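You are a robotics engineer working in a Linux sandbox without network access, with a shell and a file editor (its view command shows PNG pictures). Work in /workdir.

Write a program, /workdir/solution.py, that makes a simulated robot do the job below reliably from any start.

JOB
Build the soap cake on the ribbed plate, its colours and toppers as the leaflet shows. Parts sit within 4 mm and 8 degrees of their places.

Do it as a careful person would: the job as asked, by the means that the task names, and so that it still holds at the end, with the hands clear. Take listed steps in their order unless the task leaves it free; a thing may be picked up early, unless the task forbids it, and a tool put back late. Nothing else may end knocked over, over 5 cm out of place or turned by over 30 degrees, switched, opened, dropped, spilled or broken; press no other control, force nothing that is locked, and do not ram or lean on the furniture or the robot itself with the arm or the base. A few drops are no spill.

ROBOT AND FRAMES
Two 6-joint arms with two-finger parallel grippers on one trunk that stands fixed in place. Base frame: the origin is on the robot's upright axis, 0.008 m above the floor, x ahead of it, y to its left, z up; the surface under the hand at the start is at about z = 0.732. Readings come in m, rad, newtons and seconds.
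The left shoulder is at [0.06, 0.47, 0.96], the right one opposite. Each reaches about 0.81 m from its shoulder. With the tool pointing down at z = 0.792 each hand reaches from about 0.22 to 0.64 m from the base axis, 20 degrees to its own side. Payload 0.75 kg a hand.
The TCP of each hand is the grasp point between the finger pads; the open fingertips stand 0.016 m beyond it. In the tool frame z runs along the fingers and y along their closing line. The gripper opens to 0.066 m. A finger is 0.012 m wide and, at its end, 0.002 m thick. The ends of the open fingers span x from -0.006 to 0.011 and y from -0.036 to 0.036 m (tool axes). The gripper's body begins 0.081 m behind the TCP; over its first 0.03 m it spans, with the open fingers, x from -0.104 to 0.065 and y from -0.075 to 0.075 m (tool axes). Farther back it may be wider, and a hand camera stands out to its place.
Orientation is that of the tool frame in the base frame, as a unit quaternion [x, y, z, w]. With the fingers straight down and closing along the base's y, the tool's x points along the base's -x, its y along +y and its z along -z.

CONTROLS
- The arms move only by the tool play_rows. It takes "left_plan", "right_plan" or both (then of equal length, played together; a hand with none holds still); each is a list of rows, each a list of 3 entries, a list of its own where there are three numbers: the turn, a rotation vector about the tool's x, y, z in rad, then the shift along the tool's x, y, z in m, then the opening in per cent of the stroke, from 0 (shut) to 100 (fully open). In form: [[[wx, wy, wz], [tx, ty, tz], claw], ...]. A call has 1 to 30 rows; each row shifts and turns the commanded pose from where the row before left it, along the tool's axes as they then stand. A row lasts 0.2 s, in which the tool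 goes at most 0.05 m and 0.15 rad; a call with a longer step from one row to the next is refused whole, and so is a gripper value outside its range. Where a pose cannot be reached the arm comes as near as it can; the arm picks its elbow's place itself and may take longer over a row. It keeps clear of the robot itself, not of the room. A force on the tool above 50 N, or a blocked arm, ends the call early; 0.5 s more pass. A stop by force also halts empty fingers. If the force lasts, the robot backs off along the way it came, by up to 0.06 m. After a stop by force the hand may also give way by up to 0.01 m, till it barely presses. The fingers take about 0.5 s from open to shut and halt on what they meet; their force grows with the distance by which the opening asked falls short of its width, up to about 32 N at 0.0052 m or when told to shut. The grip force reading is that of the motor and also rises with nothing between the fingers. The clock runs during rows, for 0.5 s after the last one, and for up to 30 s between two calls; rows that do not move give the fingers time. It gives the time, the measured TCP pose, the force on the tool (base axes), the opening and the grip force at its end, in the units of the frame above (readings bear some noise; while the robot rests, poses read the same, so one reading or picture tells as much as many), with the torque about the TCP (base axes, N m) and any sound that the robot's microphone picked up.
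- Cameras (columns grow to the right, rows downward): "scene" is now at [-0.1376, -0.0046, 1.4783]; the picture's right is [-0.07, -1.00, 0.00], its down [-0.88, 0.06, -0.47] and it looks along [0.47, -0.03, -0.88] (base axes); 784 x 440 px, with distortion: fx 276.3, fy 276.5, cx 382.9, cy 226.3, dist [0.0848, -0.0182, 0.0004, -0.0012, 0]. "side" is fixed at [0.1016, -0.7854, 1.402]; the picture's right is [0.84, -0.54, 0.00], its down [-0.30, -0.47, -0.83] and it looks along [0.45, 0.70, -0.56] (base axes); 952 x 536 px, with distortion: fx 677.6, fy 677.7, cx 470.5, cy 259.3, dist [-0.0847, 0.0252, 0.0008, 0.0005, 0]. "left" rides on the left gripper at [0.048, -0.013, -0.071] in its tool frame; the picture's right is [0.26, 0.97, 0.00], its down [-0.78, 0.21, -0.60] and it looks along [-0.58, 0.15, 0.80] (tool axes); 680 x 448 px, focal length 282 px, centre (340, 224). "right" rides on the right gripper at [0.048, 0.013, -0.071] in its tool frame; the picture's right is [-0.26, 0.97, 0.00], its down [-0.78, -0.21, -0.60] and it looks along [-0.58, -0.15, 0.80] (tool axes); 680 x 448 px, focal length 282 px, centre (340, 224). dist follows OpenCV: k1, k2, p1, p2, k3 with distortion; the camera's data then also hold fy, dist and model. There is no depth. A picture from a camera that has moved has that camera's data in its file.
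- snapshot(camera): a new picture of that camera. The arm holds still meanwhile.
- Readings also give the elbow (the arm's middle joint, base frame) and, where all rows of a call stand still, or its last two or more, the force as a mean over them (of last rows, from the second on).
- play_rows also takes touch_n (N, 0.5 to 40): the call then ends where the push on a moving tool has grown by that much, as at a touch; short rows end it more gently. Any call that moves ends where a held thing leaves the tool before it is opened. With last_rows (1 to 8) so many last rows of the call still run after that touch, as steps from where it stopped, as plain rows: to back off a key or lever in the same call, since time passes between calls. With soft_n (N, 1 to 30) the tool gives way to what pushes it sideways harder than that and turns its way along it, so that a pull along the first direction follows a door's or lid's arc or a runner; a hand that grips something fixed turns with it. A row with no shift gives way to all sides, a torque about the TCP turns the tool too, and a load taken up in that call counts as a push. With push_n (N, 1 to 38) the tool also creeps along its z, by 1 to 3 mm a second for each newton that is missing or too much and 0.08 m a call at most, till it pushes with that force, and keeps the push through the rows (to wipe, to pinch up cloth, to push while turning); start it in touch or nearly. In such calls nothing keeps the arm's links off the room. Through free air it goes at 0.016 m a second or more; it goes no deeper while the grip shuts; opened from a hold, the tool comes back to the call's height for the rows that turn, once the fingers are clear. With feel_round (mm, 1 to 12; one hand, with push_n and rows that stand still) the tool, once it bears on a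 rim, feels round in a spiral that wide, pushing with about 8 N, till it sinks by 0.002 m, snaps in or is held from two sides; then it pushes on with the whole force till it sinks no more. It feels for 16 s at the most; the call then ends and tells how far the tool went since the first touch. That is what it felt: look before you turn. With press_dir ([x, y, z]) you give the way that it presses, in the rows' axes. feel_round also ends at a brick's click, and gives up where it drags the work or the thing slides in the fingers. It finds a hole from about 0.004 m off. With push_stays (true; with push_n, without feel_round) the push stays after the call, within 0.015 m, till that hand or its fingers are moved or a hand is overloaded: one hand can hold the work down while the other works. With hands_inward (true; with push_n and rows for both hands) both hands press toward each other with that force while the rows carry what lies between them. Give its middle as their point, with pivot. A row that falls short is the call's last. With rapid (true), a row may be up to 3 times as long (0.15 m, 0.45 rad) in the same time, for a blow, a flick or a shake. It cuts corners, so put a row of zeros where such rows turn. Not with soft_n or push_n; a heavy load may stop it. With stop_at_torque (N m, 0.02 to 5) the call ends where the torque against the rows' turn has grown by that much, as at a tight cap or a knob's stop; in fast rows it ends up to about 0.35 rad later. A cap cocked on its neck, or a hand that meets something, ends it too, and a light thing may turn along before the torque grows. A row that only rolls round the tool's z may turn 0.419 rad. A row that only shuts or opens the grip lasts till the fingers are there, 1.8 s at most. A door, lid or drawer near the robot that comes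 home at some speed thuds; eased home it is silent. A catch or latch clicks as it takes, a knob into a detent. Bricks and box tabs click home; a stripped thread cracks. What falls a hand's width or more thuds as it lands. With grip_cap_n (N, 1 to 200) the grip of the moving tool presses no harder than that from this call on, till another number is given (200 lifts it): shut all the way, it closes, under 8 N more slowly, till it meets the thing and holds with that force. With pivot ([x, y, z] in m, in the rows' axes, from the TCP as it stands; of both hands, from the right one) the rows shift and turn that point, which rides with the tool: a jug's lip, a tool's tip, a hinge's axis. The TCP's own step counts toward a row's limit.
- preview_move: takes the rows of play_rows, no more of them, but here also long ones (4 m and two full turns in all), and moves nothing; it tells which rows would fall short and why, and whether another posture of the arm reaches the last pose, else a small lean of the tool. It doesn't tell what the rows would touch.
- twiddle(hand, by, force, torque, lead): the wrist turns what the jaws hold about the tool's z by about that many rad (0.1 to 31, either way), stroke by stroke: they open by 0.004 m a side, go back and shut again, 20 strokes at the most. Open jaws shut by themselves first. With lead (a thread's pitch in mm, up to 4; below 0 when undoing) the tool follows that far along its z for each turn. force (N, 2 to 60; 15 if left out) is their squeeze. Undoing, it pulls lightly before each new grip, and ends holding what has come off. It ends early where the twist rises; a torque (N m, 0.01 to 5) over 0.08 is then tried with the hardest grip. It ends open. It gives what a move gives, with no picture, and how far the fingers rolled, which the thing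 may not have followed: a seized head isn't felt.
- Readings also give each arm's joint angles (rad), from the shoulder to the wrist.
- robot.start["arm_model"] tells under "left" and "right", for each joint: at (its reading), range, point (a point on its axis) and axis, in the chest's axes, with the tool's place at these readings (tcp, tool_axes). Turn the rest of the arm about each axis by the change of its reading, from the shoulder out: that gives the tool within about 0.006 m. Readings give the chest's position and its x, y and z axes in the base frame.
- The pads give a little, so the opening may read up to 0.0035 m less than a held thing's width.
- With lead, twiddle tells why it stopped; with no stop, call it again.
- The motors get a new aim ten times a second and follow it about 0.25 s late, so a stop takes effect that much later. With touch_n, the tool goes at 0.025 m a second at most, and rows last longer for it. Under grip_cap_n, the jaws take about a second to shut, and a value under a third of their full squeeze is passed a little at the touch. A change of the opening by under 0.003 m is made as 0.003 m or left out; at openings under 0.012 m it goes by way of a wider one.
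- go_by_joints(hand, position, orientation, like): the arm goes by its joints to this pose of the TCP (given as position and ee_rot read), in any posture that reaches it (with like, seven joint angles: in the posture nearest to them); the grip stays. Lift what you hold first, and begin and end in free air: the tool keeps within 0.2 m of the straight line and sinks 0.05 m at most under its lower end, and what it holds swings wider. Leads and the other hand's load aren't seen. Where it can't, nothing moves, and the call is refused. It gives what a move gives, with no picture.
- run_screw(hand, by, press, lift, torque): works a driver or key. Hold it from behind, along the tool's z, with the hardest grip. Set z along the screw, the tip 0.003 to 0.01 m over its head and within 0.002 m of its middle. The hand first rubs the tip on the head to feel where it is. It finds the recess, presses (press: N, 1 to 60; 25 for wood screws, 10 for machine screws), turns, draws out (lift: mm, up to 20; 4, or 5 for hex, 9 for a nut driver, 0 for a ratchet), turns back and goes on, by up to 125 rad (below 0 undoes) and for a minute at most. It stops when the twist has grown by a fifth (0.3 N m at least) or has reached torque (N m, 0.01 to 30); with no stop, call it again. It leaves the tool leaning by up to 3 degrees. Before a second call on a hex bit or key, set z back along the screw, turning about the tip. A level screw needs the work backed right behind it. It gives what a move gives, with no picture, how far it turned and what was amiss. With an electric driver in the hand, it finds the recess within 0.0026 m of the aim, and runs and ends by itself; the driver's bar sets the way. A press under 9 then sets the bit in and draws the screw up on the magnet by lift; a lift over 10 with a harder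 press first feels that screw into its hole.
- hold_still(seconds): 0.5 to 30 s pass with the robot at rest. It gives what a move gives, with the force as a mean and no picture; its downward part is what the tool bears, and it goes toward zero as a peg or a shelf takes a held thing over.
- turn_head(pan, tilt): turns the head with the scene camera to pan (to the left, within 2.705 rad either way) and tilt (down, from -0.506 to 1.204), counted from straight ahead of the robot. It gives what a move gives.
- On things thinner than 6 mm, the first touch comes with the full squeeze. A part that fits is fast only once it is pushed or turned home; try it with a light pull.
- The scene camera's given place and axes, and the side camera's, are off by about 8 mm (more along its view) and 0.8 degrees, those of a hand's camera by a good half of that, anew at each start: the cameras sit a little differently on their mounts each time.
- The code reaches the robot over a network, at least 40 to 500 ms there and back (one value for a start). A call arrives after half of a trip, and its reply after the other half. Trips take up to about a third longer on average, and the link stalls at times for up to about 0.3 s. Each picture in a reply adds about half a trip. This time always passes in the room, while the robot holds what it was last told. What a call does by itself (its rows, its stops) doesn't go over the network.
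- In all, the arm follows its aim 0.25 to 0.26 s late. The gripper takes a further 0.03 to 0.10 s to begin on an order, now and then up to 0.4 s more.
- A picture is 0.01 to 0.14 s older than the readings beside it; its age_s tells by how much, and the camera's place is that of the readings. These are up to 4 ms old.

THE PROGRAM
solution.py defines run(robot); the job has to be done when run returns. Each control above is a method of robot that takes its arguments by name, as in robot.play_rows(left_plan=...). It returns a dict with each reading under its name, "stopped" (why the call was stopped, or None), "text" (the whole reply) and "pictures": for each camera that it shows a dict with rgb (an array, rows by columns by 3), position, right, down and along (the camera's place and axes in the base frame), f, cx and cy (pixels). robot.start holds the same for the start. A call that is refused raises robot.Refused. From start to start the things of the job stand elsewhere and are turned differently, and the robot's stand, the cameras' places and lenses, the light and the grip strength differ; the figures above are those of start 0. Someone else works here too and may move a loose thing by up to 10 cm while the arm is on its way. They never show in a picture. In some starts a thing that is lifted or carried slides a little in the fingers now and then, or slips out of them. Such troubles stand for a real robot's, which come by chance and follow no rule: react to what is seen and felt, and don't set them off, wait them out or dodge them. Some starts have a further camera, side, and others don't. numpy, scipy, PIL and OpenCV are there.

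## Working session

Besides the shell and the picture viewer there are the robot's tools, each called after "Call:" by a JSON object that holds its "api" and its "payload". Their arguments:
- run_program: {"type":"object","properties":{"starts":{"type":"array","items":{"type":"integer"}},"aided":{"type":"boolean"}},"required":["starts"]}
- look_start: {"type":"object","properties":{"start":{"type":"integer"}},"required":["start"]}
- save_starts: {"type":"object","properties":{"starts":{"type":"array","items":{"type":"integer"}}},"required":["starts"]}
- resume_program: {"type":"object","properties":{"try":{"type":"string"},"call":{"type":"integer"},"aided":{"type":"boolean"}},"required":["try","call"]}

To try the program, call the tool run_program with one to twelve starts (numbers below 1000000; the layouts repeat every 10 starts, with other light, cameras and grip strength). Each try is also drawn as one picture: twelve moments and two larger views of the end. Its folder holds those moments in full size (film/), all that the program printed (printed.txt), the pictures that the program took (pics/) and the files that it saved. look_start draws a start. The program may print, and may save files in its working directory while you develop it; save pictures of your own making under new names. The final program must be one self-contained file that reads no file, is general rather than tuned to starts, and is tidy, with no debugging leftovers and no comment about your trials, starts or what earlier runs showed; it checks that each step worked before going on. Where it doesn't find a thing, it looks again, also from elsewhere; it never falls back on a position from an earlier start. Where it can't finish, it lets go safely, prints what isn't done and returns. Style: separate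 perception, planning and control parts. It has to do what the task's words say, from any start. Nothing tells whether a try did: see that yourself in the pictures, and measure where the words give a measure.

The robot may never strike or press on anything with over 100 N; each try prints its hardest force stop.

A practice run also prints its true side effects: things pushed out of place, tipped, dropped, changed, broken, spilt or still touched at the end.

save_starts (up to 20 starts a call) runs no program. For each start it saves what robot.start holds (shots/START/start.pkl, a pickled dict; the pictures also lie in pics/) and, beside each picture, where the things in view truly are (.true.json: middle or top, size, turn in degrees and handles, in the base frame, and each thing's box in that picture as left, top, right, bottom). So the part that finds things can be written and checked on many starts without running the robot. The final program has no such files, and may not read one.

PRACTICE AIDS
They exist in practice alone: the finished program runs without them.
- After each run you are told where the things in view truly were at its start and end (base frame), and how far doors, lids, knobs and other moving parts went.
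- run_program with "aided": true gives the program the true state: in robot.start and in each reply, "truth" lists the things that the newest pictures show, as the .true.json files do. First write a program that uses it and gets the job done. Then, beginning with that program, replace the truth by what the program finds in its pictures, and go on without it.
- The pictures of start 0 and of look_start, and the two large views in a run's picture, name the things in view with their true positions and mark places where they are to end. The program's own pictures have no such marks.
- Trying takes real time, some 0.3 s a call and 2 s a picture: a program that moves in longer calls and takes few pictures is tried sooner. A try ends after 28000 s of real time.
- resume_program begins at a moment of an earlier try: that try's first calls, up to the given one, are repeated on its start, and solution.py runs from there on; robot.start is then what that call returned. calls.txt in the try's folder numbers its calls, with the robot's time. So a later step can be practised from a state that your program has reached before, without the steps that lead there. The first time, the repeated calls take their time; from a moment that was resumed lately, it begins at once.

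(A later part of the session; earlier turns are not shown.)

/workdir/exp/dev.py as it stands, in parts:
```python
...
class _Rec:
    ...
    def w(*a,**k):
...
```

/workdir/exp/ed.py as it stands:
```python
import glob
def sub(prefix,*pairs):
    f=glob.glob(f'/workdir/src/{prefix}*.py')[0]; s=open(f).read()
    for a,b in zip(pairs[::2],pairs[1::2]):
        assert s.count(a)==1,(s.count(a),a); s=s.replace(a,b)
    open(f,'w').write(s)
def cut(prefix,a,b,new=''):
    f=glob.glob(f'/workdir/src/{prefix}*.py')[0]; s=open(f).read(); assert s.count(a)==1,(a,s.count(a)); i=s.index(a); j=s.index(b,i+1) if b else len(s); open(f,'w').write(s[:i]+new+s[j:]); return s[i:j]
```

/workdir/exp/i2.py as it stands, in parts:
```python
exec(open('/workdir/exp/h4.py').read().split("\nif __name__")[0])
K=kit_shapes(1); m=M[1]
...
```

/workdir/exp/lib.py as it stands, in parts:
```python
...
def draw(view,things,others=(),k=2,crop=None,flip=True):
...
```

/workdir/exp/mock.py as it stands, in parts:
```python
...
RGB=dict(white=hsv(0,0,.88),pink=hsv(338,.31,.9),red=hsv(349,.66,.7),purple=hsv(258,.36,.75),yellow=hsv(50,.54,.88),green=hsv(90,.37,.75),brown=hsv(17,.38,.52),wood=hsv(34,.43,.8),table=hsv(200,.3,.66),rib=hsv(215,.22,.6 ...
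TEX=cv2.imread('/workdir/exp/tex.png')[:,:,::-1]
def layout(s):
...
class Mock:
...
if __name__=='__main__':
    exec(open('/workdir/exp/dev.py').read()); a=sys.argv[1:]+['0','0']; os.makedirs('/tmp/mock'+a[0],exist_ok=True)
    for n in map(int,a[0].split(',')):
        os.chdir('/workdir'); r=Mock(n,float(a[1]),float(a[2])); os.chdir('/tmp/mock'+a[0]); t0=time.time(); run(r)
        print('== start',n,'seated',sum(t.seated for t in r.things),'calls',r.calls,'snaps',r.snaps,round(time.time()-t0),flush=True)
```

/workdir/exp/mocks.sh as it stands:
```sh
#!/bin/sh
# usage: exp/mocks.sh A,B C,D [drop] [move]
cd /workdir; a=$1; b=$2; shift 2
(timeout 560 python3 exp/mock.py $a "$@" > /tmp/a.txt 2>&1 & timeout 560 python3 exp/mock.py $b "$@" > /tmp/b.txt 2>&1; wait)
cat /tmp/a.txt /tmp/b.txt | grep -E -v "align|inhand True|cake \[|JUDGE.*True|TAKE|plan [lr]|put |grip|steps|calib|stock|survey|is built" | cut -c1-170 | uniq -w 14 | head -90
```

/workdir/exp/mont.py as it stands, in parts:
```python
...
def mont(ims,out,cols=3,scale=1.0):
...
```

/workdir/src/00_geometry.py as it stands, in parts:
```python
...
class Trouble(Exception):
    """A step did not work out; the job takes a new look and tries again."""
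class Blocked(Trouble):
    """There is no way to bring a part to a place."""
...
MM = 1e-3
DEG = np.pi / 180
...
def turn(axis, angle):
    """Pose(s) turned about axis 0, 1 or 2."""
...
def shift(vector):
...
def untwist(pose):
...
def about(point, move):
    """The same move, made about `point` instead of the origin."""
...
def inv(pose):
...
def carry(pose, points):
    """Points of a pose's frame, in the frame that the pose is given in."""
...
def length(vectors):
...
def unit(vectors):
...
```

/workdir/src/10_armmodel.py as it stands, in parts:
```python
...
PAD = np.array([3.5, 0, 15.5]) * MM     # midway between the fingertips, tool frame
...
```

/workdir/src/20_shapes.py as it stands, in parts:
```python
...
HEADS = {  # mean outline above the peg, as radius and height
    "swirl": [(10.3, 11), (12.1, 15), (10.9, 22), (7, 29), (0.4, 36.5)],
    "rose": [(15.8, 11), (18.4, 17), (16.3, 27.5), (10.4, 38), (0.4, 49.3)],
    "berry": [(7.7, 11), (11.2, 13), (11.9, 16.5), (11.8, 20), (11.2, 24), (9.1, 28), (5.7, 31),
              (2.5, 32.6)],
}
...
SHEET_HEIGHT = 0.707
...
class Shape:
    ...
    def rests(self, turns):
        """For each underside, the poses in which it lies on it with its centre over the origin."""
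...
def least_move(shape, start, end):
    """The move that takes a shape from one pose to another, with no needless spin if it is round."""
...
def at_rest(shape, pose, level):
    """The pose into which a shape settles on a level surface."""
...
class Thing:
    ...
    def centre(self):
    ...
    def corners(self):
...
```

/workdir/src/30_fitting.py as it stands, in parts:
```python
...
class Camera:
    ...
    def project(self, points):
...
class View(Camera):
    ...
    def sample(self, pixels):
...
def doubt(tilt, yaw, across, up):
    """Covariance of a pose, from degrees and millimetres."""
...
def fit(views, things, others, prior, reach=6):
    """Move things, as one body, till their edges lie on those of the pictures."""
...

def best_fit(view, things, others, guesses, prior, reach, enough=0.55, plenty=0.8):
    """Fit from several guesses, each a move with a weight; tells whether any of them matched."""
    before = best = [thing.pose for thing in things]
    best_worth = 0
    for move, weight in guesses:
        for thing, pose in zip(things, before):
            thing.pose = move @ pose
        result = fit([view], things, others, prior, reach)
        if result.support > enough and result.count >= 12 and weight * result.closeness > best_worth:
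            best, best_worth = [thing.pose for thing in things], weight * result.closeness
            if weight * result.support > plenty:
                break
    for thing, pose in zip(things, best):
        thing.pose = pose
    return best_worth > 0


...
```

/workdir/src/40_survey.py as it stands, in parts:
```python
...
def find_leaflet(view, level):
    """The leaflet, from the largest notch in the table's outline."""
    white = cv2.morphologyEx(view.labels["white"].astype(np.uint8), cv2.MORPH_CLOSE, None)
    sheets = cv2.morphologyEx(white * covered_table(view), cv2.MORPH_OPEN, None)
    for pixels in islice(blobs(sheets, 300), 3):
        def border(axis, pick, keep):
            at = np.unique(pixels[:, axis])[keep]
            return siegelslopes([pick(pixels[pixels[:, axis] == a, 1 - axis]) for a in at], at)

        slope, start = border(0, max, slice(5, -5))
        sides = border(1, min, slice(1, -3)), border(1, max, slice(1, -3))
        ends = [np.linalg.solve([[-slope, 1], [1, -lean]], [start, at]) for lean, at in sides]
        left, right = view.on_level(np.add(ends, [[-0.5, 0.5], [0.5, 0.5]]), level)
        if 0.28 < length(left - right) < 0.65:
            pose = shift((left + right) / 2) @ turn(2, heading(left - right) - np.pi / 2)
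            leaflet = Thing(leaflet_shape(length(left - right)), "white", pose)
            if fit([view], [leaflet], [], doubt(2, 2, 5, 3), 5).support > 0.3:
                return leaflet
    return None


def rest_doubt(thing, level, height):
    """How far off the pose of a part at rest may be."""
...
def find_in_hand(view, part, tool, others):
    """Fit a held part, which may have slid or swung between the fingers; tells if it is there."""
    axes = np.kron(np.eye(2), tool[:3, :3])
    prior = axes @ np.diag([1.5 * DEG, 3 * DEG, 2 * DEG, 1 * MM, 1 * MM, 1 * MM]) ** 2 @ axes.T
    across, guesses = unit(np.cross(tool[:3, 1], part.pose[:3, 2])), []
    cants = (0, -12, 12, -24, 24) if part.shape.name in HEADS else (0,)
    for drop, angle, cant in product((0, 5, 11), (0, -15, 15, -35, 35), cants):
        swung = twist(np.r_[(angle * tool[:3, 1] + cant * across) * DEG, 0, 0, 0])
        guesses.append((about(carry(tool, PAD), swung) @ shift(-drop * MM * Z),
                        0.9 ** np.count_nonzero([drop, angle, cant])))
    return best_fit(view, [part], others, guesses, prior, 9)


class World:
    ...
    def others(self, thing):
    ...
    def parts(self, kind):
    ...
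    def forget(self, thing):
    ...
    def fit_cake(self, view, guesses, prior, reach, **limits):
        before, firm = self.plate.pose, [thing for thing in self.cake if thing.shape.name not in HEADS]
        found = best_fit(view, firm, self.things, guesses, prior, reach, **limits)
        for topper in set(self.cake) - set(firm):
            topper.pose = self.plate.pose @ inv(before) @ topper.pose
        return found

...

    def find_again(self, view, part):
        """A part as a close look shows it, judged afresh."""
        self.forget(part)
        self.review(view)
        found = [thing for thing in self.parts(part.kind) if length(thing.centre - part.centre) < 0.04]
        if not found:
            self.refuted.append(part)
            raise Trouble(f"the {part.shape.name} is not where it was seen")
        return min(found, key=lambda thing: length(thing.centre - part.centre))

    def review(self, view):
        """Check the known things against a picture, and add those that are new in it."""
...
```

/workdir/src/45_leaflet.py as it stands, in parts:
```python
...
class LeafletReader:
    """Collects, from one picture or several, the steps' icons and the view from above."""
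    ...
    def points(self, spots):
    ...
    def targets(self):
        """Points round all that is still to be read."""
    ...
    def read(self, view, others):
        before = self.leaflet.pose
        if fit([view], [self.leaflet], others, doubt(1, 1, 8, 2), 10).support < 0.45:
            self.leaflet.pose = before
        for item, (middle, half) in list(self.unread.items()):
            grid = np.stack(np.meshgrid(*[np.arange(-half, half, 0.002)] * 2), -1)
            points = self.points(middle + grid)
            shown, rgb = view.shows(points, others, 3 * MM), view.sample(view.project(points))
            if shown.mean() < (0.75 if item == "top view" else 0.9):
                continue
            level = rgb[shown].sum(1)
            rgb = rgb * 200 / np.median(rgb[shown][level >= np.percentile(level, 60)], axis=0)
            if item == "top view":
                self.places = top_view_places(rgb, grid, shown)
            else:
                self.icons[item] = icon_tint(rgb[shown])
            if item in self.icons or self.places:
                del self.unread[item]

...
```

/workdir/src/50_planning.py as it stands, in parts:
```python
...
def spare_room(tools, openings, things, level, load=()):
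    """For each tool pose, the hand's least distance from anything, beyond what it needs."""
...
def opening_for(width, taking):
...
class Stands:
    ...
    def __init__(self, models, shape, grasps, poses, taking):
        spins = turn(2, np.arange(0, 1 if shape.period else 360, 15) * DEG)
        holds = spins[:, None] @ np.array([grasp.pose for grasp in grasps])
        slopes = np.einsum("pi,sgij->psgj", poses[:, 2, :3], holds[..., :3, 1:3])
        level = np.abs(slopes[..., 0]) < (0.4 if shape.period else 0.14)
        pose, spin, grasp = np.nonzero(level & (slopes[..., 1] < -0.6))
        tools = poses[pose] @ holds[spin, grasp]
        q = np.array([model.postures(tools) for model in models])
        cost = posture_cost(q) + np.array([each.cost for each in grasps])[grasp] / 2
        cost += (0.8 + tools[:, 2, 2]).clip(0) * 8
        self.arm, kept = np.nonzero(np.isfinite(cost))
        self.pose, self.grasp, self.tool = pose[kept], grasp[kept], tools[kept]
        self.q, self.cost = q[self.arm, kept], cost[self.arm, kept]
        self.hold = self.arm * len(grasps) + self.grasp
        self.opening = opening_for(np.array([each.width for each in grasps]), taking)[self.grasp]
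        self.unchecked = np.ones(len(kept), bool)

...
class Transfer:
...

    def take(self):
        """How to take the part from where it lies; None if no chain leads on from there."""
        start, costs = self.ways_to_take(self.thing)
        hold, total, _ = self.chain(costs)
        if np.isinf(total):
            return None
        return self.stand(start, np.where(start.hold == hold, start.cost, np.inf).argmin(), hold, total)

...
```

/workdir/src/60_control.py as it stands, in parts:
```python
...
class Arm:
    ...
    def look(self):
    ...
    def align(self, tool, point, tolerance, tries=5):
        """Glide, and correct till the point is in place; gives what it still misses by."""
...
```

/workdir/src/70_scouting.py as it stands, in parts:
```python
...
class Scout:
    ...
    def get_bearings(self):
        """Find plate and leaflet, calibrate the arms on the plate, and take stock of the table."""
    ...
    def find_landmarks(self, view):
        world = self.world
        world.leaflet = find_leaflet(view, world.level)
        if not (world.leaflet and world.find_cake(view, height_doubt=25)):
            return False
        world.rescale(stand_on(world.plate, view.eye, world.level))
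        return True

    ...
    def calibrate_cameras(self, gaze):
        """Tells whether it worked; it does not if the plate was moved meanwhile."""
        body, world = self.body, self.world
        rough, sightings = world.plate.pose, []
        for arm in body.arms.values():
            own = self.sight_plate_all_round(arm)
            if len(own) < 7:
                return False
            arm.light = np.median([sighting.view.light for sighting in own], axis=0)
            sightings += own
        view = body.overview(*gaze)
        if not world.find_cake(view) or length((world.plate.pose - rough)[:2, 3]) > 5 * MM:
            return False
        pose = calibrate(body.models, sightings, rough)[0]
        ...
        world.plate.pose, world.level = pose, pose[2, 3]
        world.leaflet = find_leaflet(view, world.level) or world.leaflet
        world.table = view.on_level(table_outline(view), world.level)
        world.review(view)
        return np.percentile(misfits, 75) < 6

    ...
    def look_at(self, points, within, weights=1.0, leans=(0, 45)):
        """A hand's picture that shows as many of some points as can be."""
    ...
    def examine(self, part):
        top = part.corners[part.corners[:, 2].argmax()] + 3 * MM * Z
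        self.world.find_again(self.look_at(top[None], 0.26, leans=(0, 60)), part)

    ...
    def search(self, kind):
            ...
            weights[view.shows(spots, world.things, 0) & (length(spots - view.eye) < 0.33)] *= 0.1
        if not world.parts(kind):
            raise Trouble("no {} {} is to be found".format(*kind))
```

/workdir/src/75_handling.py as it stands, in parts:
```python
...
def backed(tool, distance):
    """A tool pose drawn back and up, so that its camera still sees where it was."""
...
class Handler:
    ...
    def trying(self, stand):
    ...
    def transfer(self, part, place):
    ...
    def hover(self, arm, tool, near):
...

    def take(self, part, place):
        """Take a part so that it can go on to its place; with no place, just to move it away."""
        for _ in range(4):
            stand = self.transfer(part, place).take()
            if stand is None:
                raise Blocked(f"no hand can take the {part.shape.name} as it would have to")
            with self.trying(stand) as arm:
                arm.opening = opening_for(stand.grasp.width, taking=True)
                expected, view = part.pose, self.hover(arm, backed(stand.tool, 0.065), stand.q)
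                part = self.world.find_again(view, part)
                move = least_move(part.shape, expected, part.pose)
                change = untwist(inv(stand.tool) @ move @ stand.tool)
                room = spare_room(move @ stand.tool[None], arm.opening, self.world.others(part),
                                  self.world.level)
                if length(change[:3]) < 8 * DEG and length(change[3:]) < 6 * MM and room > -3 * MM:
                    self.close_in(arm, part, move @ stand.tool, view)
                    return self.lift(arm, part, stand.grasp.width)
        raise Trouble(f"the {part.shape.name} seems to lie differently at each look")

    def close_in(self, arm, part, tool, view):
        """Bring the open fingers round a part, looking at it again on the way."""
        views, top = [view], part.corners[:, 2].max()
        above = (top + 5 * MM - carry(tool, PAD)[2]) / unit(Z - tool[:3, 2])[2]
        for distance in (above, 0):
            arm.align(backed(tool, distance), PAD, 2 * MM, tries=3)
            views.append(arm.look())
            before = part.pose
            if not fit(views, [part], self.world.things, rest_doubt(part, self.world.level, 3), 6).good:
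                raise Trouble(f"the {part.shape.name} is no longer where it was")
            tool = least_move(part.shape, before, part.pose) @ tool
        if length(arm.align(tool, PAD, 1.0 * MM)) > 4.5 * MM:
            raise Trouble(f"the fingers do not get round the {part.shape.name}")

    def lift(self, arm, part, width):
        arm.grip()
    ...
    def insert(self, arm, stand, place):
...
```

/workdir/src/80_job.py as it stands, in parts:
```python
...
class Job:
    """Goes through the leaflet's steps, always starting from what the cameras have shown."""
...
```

View /workdir/view/a.png

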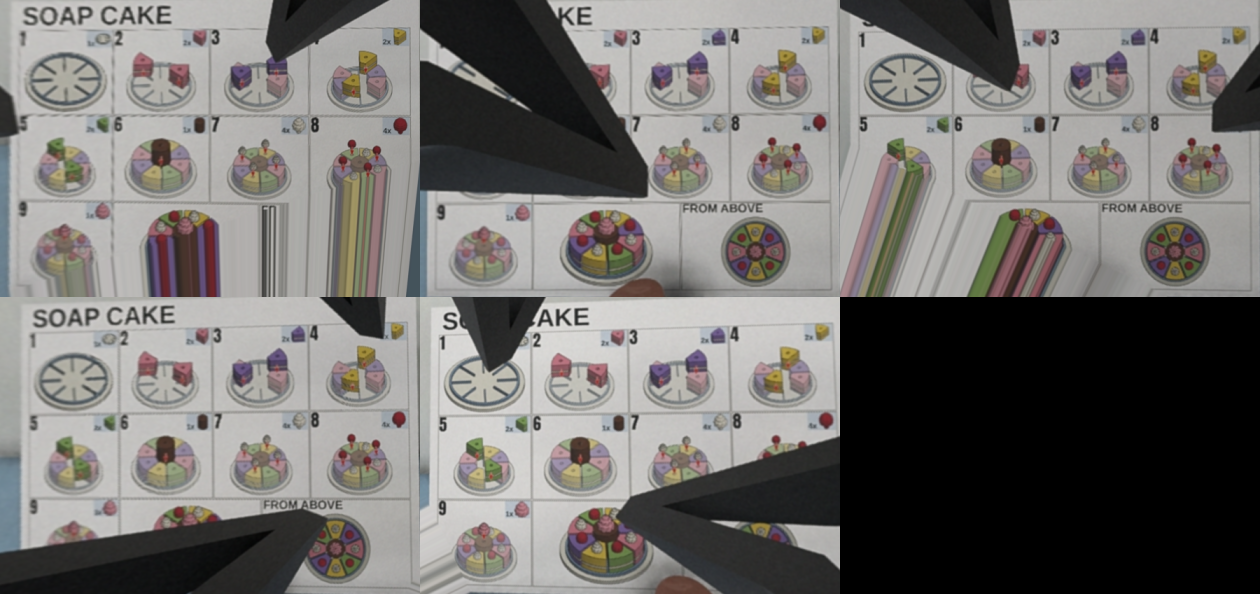

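```bash
cd /workdir && cat > /tmp/e.py <<'E'
import sys,cv2; sys.path.insert(0,'/workdir/exp')
from ed import *
a,b,c=(cv2.imread(f'/tmp/t{n}.png').astype(float) for n in(74,76,78))
b*=c[200:260,305:320].mean()/b[200:260,312:320].mean(); a*=c[60:140,305:320].mean()/a[60:140,305:320].mean()
t=c.copy(); t[286:]=b[286:]; t[:286,:310]=a[:286,:310]; t[60:286,520:]=b[60:286,520:]; cv2.imwrite('/workdir/exp/tex.png',(t*1.3).clip(0,255))
sub('50','slopes[..., 1] < -0.6','slopes[..., 1] < -0.55')
sub('45','''        before = self.leaflet.pose
        if fit([view], [self.leaflet], others, doubt(1, 1, 8, 2), 10).support < 0.45:
            self.leaflet.pose = before
''','''        guesses = [(about(self.leaflet.centre, turn(2, yaw * DEG) @ shift([x * MM, y * MM, 0])), 1)
                   for yaw, x, y in product((0, -2, 2), (0, -10, 10), (0, -12, 12))]
        best_fit(view, [self.leaflet], others, guesses, doubt(1, 1, 8, 2), 8, enough=0.45)
''')
cut('75','    def take(self','    def lift','''    def take(self, part, place):
        """Take a part so that it can go on to its place; with no place, just to move it away."""
        world, views = self.world, []
        for attempt in range(4):
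            stand = self.transfer(part, place).take()
            if stand is None:
                raise Blocked(f"no hand can take the {part.shape.name} as it would have to")
            with self.trying(stand) as arm:
                arm.opening, expected = opening_for(stand.grasp.width, taking=True), part.pose
                view = self.hover(arm, backed(stand.tool, 0.065), stand.q)
                part = world.find_again(view, part)
                tool = least_move(part.shape, expected, part.pose) @ stand.tool
                change = untwist(shift(-PAD) @ inv(stand.tool) @ tool @ shift(PAD)) / (1 + attempt)
                if (length(change[:3]) < 8 * DEG and length(change[3:]) < 6 * MM
                        and spare_room(tool[None], arm.opening, world.others(part), world.level) > -3 * MM):
                    self.close_in(arm, part, tool, view)
                    return self.lift(arm, part, stand.grasp.width)
        raise Trouble(f"the {part.shape.name} seems to lie differently at each look")

    def close_in(self, arm, part, tool, view):
        """Bring the open fingers round a part, looking at it again on the way."""
        views, top = [view], part.corners[:, 2].max()
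        above = (top + 5 * MM - carry(tool, PAD)[2]) / unit(Z - tool[:3, 2])[2]
        for distance in (above, 0):
            arm.align(backed(tool, distance), PAD, 2 * MM, tries=3)
            views.append(arm.look())
            before = part.pose
            if not fit(views, [part], self.world.things, rest_doubt(part, self.world.level, 3), 6).good:
                raise Trouble(f"the {part.shape.name} is no longer where it was")
            tool = least_move(part.shape, before, part.pose) @ tool
        if length(arm.align(tool, PAD, 1.0 * MM)) > 4.5 * MM:
            raise Trouble(f"the fingers do not get round the {part.shape.name}")

''')
sub('75','        world, views = self.world, []\n','        world = self.world\n')
E
python3 /tmp/e.py; sed -n '/== start 5/,/== start 6/p' /tmp/b.txt | grep -E "TAKE|put" | cut -c1-110 | tail -42 | head -26;  exp/mocks.sh 2,4,0 6,8,9
```

```text
[379]   put True left fam0 skew0 lean0 cost0.2 q[-0.67  0.83  1.12  0.04  1.14  0.23]
[394] TAKE the brown core in the middle ('brown', 'core') [ 0.623 -0.007  0.776] tilt 0
[411]   put False right fam0 skew0 lean40 cost7.6 q[ 0.66  0.89  1.07  0.69  0.62 -1.1 ]
[420] TAKE the brown core in the middle ('brown', 'core') [ 0.522 -0.001  0.776] tilt 0
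[434]   put True left fam0 skew0 lean20 cost0.1 q[-0.56  0.62  1.48  0.01  0.65  0.1 ]
[447] TAKE the white swirl in slot 4 ('white', 'swirl') [0.433 0.036 0.764] tilt 0
[462]   put True left fam0 skew0 lean30 cost1.1 q[-0.45  0.52  1.75 -0.69  0.64  1.52]
[482] TAKE the white swirl in slot 2 ('white', 'swirl') [0.45  0.335 0.763] tilt 0
[496]   put True left fam0 skew0 lean30 cost1.0 q[-0.32  0.57  1.65 -0.63  0.61  1.34]
[512] TAKE the white swirl in slot 6 ('white', 'swirl') [0.278 0.023 0.763] tilt 0
[525]   put True left fam0 skew0 lean30 cost1.0 q[-0.56  0.69  1.43 -0.46  0.59  0.96]
[541] TAKE the white swirl in slot 0 ('white', 'swirl') [0.571 0.633 0.763] tilt 0
[556]   put True left fam0 skew0 lean30 cost0.9 q[-0.56  0.72  1.36  0.24  0.51 -0.32]
[572] TAKE the red berry in slot 3 ('red', 'berry') [ 0.479 -0.302  0.761] tilt 0
[587]   put False right fam0 skew0 lean-10 cost7.2 q[0.81 0.99 0.83 0.01 1.41 0.03]
[596] TAKE the red berry in slot 3 ('red', 'berry') [0.682 0.21  0.762] tilt 0
[610]   put False left fam0 skew0 lean-30 cost7.0 q[-0.21  1.08  0.82 -0.45  0.9  -2.03]
[619] TAKE the red berry in slot 3 ('red', 'berry') [0.679 0.26  0.761] tilt 0
[631]   put True left fam0 skew0 lean30 cost0.2 q[-0.39  0.47  1.82 -0.68  0.52  1.36]
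[644] TAKE the red berry in slot 5 ('red', 'berry') [ 0.642 -0.096  0.761] tilt 0
[660]   put True right fam0 skew0 lean50 cost1.4 q[ 1.02  1.14  0.6  -0.49  0.53  0.64]
[677] TAKE the red berry in slot 1 ('red', 'berry') [ 0.419 -0.08   0.761] tilt 0
[692]   put True left fam0 skew0 lean30 cost0.1 q[-0.38  0.64  1.5  -0.43  0.53  0.87]
[706] TAKE the red berry in slot 7 ('red', 'berry') [0.46  0.414 0.761] tilt 0
[717]   put True left fam0 skew0 lean30 cost0.0 q[-0.55  0.73  1.32 -0.25  0.57  0.57]
[733] TAKE the pink rose in the middle ('pink', 'rose') [0.687 0.59  0.761] tilt 111
[149]   plan None
[412]     inhand False [-0.  0. -0. -0. -0.  0.] sup 0.35 14
Looking again: the swirl is not in the fingers as it was.
[421]     inhand False [ 0. -0.  0. -0.  0.  0.] sup 0.54 27
Looking again: the swirl is not in the fingers as it was.
[722] cpu 93
== start 2 seated 18 calls 723 snaps 199 95
Stopping: the leaflet could not be read. Not done: the whole cake.
[152] cpu 38
== start 4 seated 0 calls 153 snaps 52 40
[678]     inhand False [-0.  0.  0.  0.  0. -0.] sup 0.45 29
Looking again: the rose is not in the fingers as it was.
[687]     inhand False [ 0. -0.  0. -0.  0. -0.] sup 0.44 28
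Looking again: the rose is not in the fingers as it was.
[696]     inhand False [-0.  0. -0.  0. -0.  0.] sup 0.50 23
Looking again: the rose is not in the fingers as it was.
[705]     inhand False [-0. -0. -0.  0.  0.  0.] sup 0.42 22
[751] cpu 91
== start 0 seated 18 calls 752 snaps 198 93
[517]     inhand False [-0. -0.  0. -0.  0. -0.] sup 0.52 22
Looking again: the swirl is not in the fingers as it was.
Stopping: there is no headway after many tries. Not done: the pink rose in the middle.
[1010] cpu 188
== start 6 seated 17 calls 1011 snaps 281 192
Stopping: the leaflet could not be read. Not done: the whole cake.
[192] cpu 38
== start 8 seated 0 calls 193 snaps 55 40
Looking again: the wedge is not where it was seen.
[139]   JUDGE wedge 6 False [-0.9 -1.4 -0.8 -0.1  1.  -0.3] sup 0.26 91
Looking again: no pink wedge is to be found.
[213]   JUDGE wedge 6 False [-3.1 -2.6 -3.1  0.6 -3.9  1.7] sup 0.20 91
   !! hand hits -3.9 629
[802]   JUDGE wedge 7 False [-4.4 -0.4  1.3 -0.4 -0.7  1.4] sup 0.72 57
[809] cpu 84
== start 9 seated 18 calls 810 snaps 212 85[ WARN:0@0.042] global loadsave.cpp:1063 imwrite_ Unsupported depth image for selected encoder is fallbacked to CV_8U.
```

```bash
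cd /workdir && sed -n '1,/== start 6/p' /tmp/b.txt | grep -E "TAKE|put|plan" | cut -c1-110 | grep -A4 -m4 "TAKE the pink rose"; cat > /tmp/t.py <<'E'
exec(open('/workdir/exp/mock.py').read().split("\nif __name__==")[0])
ims=[]
for s in(4,8):
    r=Mock(s); j=Job(r); j.scout.get_bearings(); w=j.world; L=next(t for t in r.things if t.shape.name=='leaflet')
    print(untwist(inv(L.pose)@w.leaflet.pose),np.ptp(L.shape.corners[:,1]),np.ptp(w.leaflet.shape.corners[:,1]),L.pose[:3,3])
    for k in range(3):
        rd=LeafletReader(w.leaflet); v=j.scout.look_at(rd.targets(),.42,leans=(15,60)); rd.read(v,w.others(w.leaflet)); print(untwist(inv(L.pose)@w.leaflet.pose),{a:(round(np.angle(b)/DEG),round(float(abs(b)),2)) for a,b in rd.icons.items()},rd.places and ''.join(p.colour[:2] for p in rd.places))
        g=np.stack(np.meshgrid(np.arange(600)/600-.5,SHEET_HEIGHT-np.arange(424)/600),-1); ims.append(v.sample(v.project(rd.points(g))).clip(0,255).astype(np.uint8)[:,:,::-1].copy())
mont(ims,'view/a.png',3,.6)
E
python3 /tmp/t.py
```

```text
[751] TAKE the pink rose in the middle ('pink', 'rose') [0.686 0.59  0.761] tilt 111
[751]   plan left famfull skew0 lean-80 cost8.4 q[ 0.21  0.91  1.16 -0.19  0.49  0.4 ]
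[763]   put False left famfull skew0 lean-80 cost8.3 q[ 0.12  1.04  0.92 -0.58  1.28 -1.19]
[773] TAKE the pink rose in the middle ('pink', 'rose') [0.619 0.42  0.766] tilt 46
[773]   plan left famfull skew0 lean30 cost0.3 q[-0.2   0.99  0.93  0.33  1.23  1.28]
[776]   plan left famfull skew0 lean30 cost0.4 q[-0.22  0.74  1.51  0.71  0.54 -1.22]
[779]   plan left famfull skew0 lean30 cost0.4 q[-0.18  0.81  1.29  0.34  0.83  2.12]
[782]   plan left famfull skew0 lean30 cost0.3 q[-0.2   1.    0.92  0.34  1.25  1.36]
[789] TAKE the pink rose in the middle ('pink', 'rose') [0.619 0.423 0.769] tilt 0
[789]   plan left famfull skew0 lean30 cost0.4 q[-0.22  0.74  1.51  0.71  0.54 -1.23]
[792]   plan left famfull skew0 lean30 cost0.5 q[-0.18  0.79  1.34  0.37  0.77  2.12]
[795]   plan left famfull skew0 lean30 cost0.4 q[ 0.05  0.76  1.45 -0.64  0.65  1.41]
[797]   plan left famfull skew0 lean30 cost0.5 q[-0.03  0.8   1.31 -0.21  0.77 -2.29]
[805] TAKE the pink rose in the middle ('pink', 'rose') [0.619 0.424 0.769] tilt 0
[805]   plan left famfull skew0 lean30 cost0.4 q[-0.22  0.74  1.51  0.72  0.55 -1.23]
[808]   plan left famfull skew0 lean30 cost0.4 q[-0.19  0.79  1.34  0.38  0.77  2.1 ]
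[811]   plan left famfull skew0 lean30 cost0.3 q[-0.21  1.01  0.89  0.34  1.28  1.32]
[813]   plan left famfull skew0 lean30 cost0.4 q[-0.22  0.74  1.51  0.72  0.55 -1.23]
[ 0.041 -0.047  0.01  -0.049  0.013  0.007] 0.4263918496078592 0.41500890926051515 [ 0.699 -0.151  0.734]
[ 0.041 -0.047  0.01  -0.049  0.013  0.007] {1: (-97, 0.26), 3: (102, 0.18), 4: (52, 0.21), 5: (37, 0.23), 6: (0, 0.0)} None
[ 0.041 -0.047  0.01  -0.049  0.013  0.007] {0: (-10, 0.26), 1: (-98, 0.26), 2: (48, 0.3), 4: (24, 0.26), 5: (0, 0.0), 6: (0, 0.0), 7: (-1, 0.22)} None
[ 0.041 -0.047  0.01  -0.049  0.013  0.007] {0: (-8, 0.29), 2: (0, 0.0), 3: (0, 0.0), 4: (54, 0.21), 6: (0, 0.0), 7: (0, 0.0)} None
[ 0.049 -0.066  0.001  0.039 -0.016 -0.014] 0.4304073324493643 0.45316926489171866 [ 0.653 -0.012  0.747]
[ 0.049 -0.066  0.001  0.039 -0.016 -0.014] {0: (0, 0.0), 2: (0, 0.0), 4: (0, 0.0), 5: (0, 0.0), 6: (-4, 0.56), 7: (0, 0.0)} None
[ 0.049 -0.066  0.001  0.039 -0.016 -0.014] {0: (0, 0.0), 1: (0, 0.0), 2: (0, 0.0), 4: (0, 0.0), 5: (0, 0.0), 6: (-5, 0.52), 7: (48, 0.21)} None
[ 0.049 -0.066  0.001  0.039 -0.016 -0.014] {2: (0, 0.0), 3: (0, 0.0), 4: (0, 0.0), 5: (0, 0.0), 6: (0, 0.0), 7: (50, 0.27)} yewhgrregrrepiwhyerepiwhpirepure
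```

View /workdir/view/a.png

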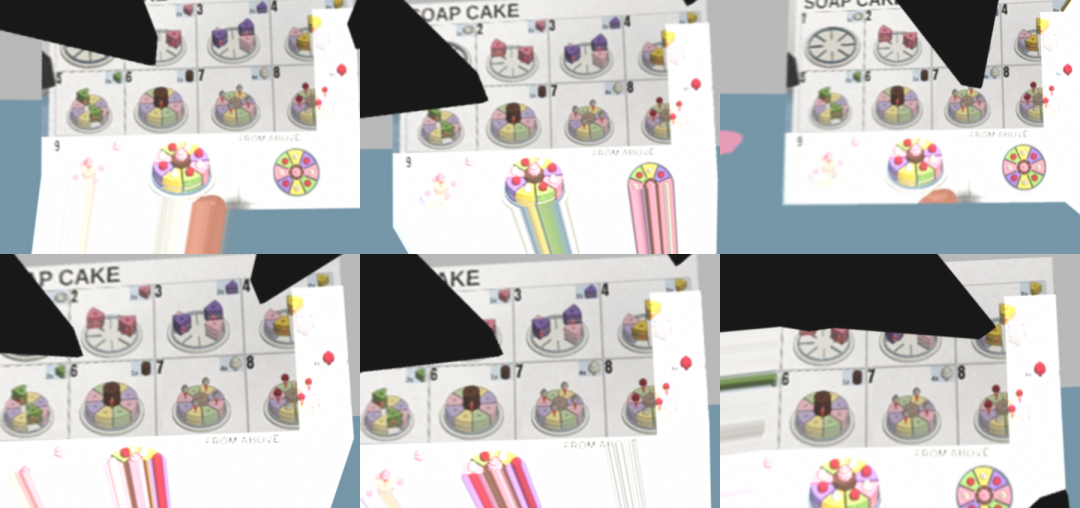

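```bash
cd /workdir && cat > /tmp/t.py <<'E'
import cv2,numpy as np
a,b,c=(cv2.imread(f'/tmp/t{n}.png').astype(float) for n in(74,76,78))
for x in(a,b,c): x*=205/np.median(x[265:280,400:470],(0,1))
t=c.copy(); t[286:]=b[286:]; t[:286,:310]=a[:286,:310]; t[60:286,520:]=b[60:286,520:]; t[:286,:24]=195; cv2.imwrite('/workdir/exp/tex.png',t.clip(0,255).astype(np.uint8))
exec(open('/workdir/exp/mock.py').read().split("\nif __name__==")[0])
ims=[]
_f=fit
def fit(v,T,*a,**k):
    if T[0].shape.name=='leaflet':
        print('  pre',untwist(inv(L.pose)@T[0].pose),np.ptp(T[0].shape.corners[:,1])); r=_f(v,T,*a,**k); print('  post',untwist(inv(L.pose)@T[0].pose),r.support); ims.append(draw(v[0],T,k=1,flip=False)); return r
    return _f(v,T,*a,**k)
for s in(4,8):
    r=Mock(s); j=Job(r); L=next(t for t in r.things if t.shape.name=='leaflet'); j.scout.get_bearings(); w=j.world;print(untwist(r.herr),untwist(j.body.head_error),r.z,w.level)
mont(ims,'view/a.png',2,.8)
E
python3 /tmp/t.py
```

```text
  pre [ 0.     0.    -0.031 -0.044  0.009  0.001] 0.4061016300913371
  post [ 0.044 -0.003  0.005 -0.05   0.01   0.008] 0.30952380952380953
  pre [ 0.     0.    -0.024  0.002 -0.008  0.005] 0.4199468666520815
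  post [ 0.036 -0.019  0.004 -0.004 -0.006  0.012] 0.319047619047619
[ 0.02   0.008 -0.02  -0.    -0.004  0.001] [ 0.03   0.009 -0.003 -0.    -0.    -0.002] 0.7341132755281436 0.7390465814720832
  pre [ 0.     0.    -0.033  0.03  -0.011 -0.012] 0.4435041151008929
  post [ 0.061  0.001  0.027  0.033 -0.015 -0.013] 0.3142857142857143
  pre [ 0.     0.    -0.032 -0.003 -0.004  0.001] 0.4278007459544968
  post [ 0.062  0.007  0.029  0.001 -0.008 -0.   ] 0.3238095238095238
[-0.016 -0.004 -0.028 -0.001 -0.007  0.006] [-0.011 -0.007 -0.001 -0.    -0.     0.007] 0.7468727684333792 0.7478186659246783
```

View /workdir/view/a.png

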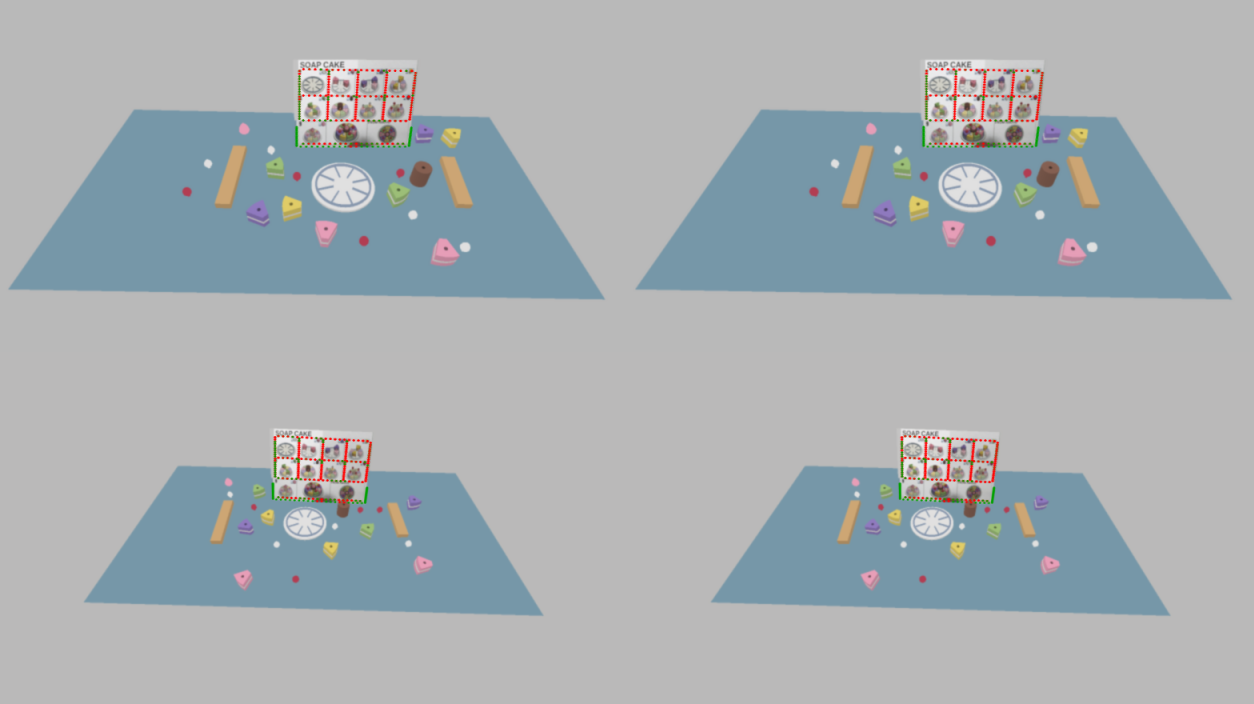

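```bash
cd /workdir && cat > /tmp/e.py <<'E'
import sys,cv2; sys.path.insert(0,'/workdir/exp')
from ed import *
sub('40','if fit([view], [leaflet], [], doubt(2, 2, 5, 3), 5).support > 0.3:','if fit([view], [leaflet], [], doubt(0.2, 1, 5, 1), 5).count > 40:')
sub('70','''        world.leaflet = find_leaflet(view, world.level) or world.leaflet
''','''        world.leaflet, world.loose = find_leaflet(view, world.level), []
''','return np.percentile(misfits, 75) < 6','return world.leaflet and np.percentile(misfits, 75) < 6')
E
python3 /tmp/e.py; python3 exp/look.py /tmp/mock6,8,9 o 773-785; python3 exp/h5.py 2>&1 | tail -12 | cut -c1-200
```

```text
102 24.0 ye wh gr re pi re pu re ye wh gr re pi wh pu re [52, 79, -10, -87, 47, 75, -8, -84]
0 Counter() dict_keys([])
[('pink', [2, 6]), ('purple', [3, 7]), ('yellow', [0, 4]), ('green', [1, 5]), ('brown', [None]), ('white', [0, 2, 4, 6]), ('red', [1, 3, 5, 7]), ('pink', [None])]
3 Counter() dict_keys([])
[('pink', [2, 6]), ('purple', [3, 7]), ('yellow', [0, 4]), ('green', [1, 5]), ('brown', [None]), ('white', [0, 2, 4, 6]), ('red', [1, 3, 5, 7]), ('pink', [None])]
37 26.0 ye re gr re pi re pu re ye wh gr re pi wh pu re [47, 64, -18, -85, 42, 76, -23, -90]
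7 Counter() dict_keys([0, 1, 2, 6])
```

```bash
cd /workdir && python3 exp/look.py /tmp/mock6,8,9 c 773-785 792-799
```

```text
(no output)
```

View /workdir/view/a.png

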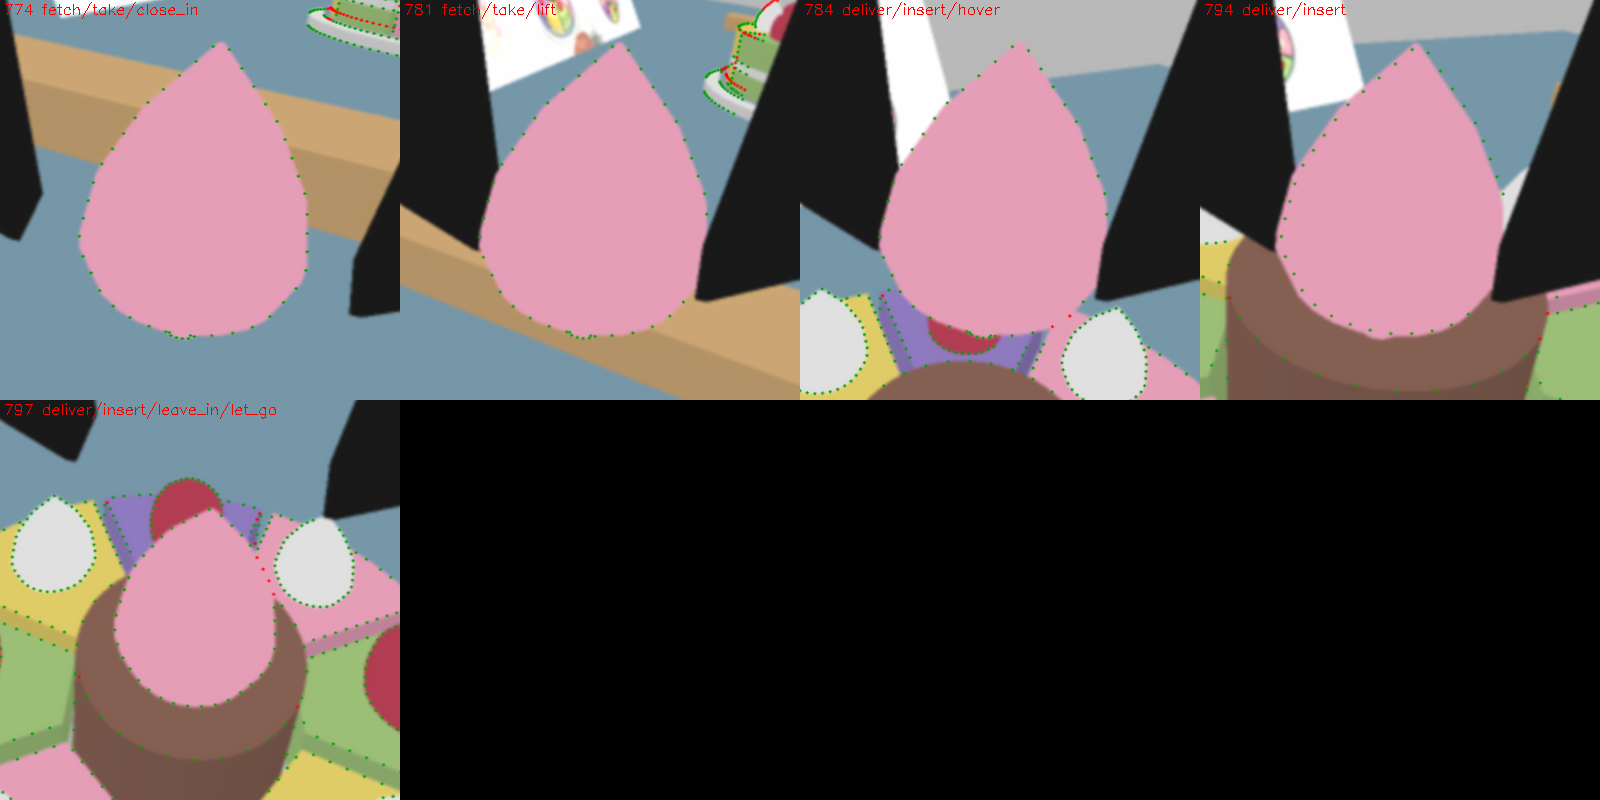

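```bash
cd /workdir && cat > /tmp/e.py <<'E'
import sys,cv2; sys.path.insert(0,'/workdir/exp')
from ed import *
sub('30','def best_fit(view, things','def best_fit(views, things','''        result = fit([view], things, others, prior, reach)
        if result.support >''','''        result = fit(views, things, others, prior, reach)
        if result.support >''')
sub('45','best_fit(view, [','best_fit([view], [')
sub('40','best_fit(view, [part]','best_fit([view], [part]','best_fit(view, firm','best_fit([view], firm',
'''    def find_again(self, view, part):
        """A part as a close look shows it, judged afresh."""
        self.forget(part)
        self.review(view)
''','''    def find_again(self, views, part):
        """A part as the last of some close looks shows it; the others settle how a topper lies."""
        self.forget(part)
        self.review(views[-1])
''','''        return min(found, key=lambda thing: length(thing.centre - part.centre))
''','''        part = min(found, key=lambda thing: length(thing.centre - part.centre))
        if len(views) > 1 and part.shape.name in HEADS:
            ground = np.r_[part.centre[:2], part.corners[:, 2].min()]
            guesses = [(shift(ground) @ pose @ inv(part.pose), 1) for pose in np.vstack(part.shape.rests(18))]
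            best_fit(views, [part], self.things, guesses, doubt(3, 12, 5, 2), 10, plenty=1)
            part.pose = at_rest(part.shape, part.pose, ground[2])
        return part
''')
sub('70','find_again(self.look_at(top[None], 0.26, leans=(0, 60)), part)','find_again([self.look_at(top[None], 0.26, leans=(0, 60))], part)',
'''        if not world.parts(kind):
            raise Trouble("no''','''        if not world.parts(kind):
            world.refuted.clear()
            raise Trouble("no''')
sub('75','''        world = self.world
        for attempt in range(4):''','''        world, views = self.world, []
        for attempt in range(4):''','''                view = self.hover(arm, backed(stand.tool, 0.065), stand.q)
                part = world.find_again(view, part)
''','''                views.append(self.hover(arm, backed(stand.tool, 0.065), stand.q))
                part = world.find_again(views, part)
''','self.close_in(arm, part, tool, view)','self.close_in(arm, part, tool, views[-1])')
E
python3 /tmp/e.py; sed -i "s#os.makedirs('/tmp/mock'+a\[0\],exist_ok=True)##; s#os.chdir('/tmp/mock'+a\[0\])#os.system(f'rm -rf /tmp/mock{n}; mkdir /tmp/mock{n}'); os.chdir(f'/tmp/mock{n}')#" exp/mock.py; rm -rf /tmp/mock*; exp/mocks.sh 2,4,0 6,8,9
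```

```text
   ** fell ('pink', 'wedge') [0.397 0.057 0.766] 0.0
[118]   JUDGE wedge 2 False [ 2.1 -5.   1.7  0.9  1.5 -1.7] sup 0.10 90
[123]   JUDGE wedge 2 False [ 1.2 -3.5  1.6 -0.2 -1.3  1.3] sup 0.24 78
[128]   JUDGE wedge 2 False [-12.8  -1.2   4.5   0.2  -2.6   1.5] sup 0.38 88
[130]   JUDGE wedge 2 False [-1.6 -1.4  2.4  0.5  0.6 -0.5] sup 0.30 54
   ** fell ('purple', 'wedge') [0.373 0.035 0.763] 90.0
[257]   JUDGE wedge 3 False [-8.   2.8 -0.1 -1.7 -3.4  0.9] sup 0.24 71
[262]   JUDGE wedge 3 False [ 3.4 -9.2  2.5  5.9  6.1 -0.6] sup 0.32 84
[264]   JUDGE wedge 3 False [-0.8 -3.9  0.9  1.4  4.3  0.4] sup 0.27 83
[266]   JUDGE wedge 3 False [-7.1  1.9 -1.8  0.3  2.  -3.6] sup 0.20 65
[270]   plan None
[273]   plan None
   ** fell ('yellow', 'wedge') [ 0.664 -0.094  0.763] 90.0
[383]   JUDGE wedge 0 False [-0.8  2.1  0.   1.6  0.4 -0. ] sup 0.05 55
[385]   JUDGE wedge 0 False [ 1.   2.8 -0.  -0.3 -0.4  0.4] sup 0.08 97
[390]   JUDGE wedge 0 False [-0.7  2.8 -0.  -0.8 -0.2 -0.5] sup 0.11 63
[392]   JUDGE wedge 0 False [-0.4  1.7  0.   0.8  0.3  1.6] sup 0.06 64
[392]   plan None
[412]   plan None
Looking again: there is no way to bring the wedge to its place.
[417]   plan None
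Looking again: there is no way to bring the wedge to its place.
[419]   plan None
Looking again: there is no way to bring the wedge to its place.
[421]   plan None
Looking again: there is no way to bring the wedge to its place.
[423]   plan None
Looking again: there is no way to bring the wedge to its place.
[425]   plan None
Looking again: there is no way to bring the wedge to its place.
[427]   plan None
Looking again: there is no way to bring the wedge to its place.
[429]   plan None
Looking again: there is no way to bring the wedge to its place.
[431]   plan None
Looking again: there is no way to bring the wedge to its place.
[433]   plan None
Looking again: there is no way to bring the wedge to its place.
[435]   plan None
Looking again: there is no way to bring the wedge to its place.
[437]   plan None
Looking again: there is no way to bring the wedge to its place.
[439]   plan None
Looking again: there is no way to bring the wedge to its place.
Stopping: there is no headway after many tries. Not done: the yellow wedge in slot 0, the yellow wedge in slot 4, the green wedge in slot 1, the green wedge in slot 5, th
[439] cpu 91
== start 2 seated 4 calls 440 snaps 128 92
[727] cpu 81
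== start 4 seated 18 calls 728 snaps 199 81
[688] cpu 71
== start 0 seated 18 calls 689 snaps 187 72
[797] cpu 90
== start 6 seated 18 calls 798 snaps 223 91
[712] cpu 72
== start 8 seated 18 calls 713 snaps 196 74
   ** fell ('pink', 'wedge') [0.527 0.124 0.768] 0.0
[124]   JUDGE wedge 2 False [-1.8 -0.6  0.4  0.5 -0.8 -1.5] sup 0.11 93
[129]   JUDGE wedge 2 False [-5.9 -1.4 -0.5  0.8 -1.8  2.6] sup 0.25 99
[131]   JUDGE wedge 2 False [-1.5 -3.   1.2 -1.  -0.2 -0.8] sup 0.12 96
[136]   JUDGE wedge 2 False [-7.   2.5  3.2  0.6 -0.9  4.4] sup 0.41 91
Looking again: the wedge is not where it was seen.
[182]   JUDGE wedge 6 False [2.1 3.2 1.7 0.2 1.3 1.4] sup 0.24 99
Looking again: no pink wedge is to be found.
[259]   JUDGE wedge 6 False [-0.8 -3.5  0.9  1.1  1.5  1.2] sup 0.26 50
[311]   plan None
[333]   plan None
[357]   plan None
Looking again: there is no way to bring the wedge to its place.
[362]   plan None
Looking again: there is no way to bring the wedge to its place.
[364]   plan None
Looking again: there is no way to bring the wedge to its place.
[366]   plan None
Looking again: there is no way to bring the wedge to its place.
[368]   plan None
Looking again: there is no way to bring the wedge to its place.
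[370]   plan None
Looking again: there is no way to bring the wedge to its place.
[372]   plan None
Looking again: there is no way to bring the wedge to its place.
[374]   plan None
Looking again: there is no way to bring the wedge to its place.
Stopping: there is no headway after many tries. Not done: the pink wedge in slot 6, the purple wedge in slot 3, the purple wedge in slot 7, the yellow wedge in slot 0, th
[374] cpu 81
== start 9 seated 1 calls 375 snaps 105 82
```

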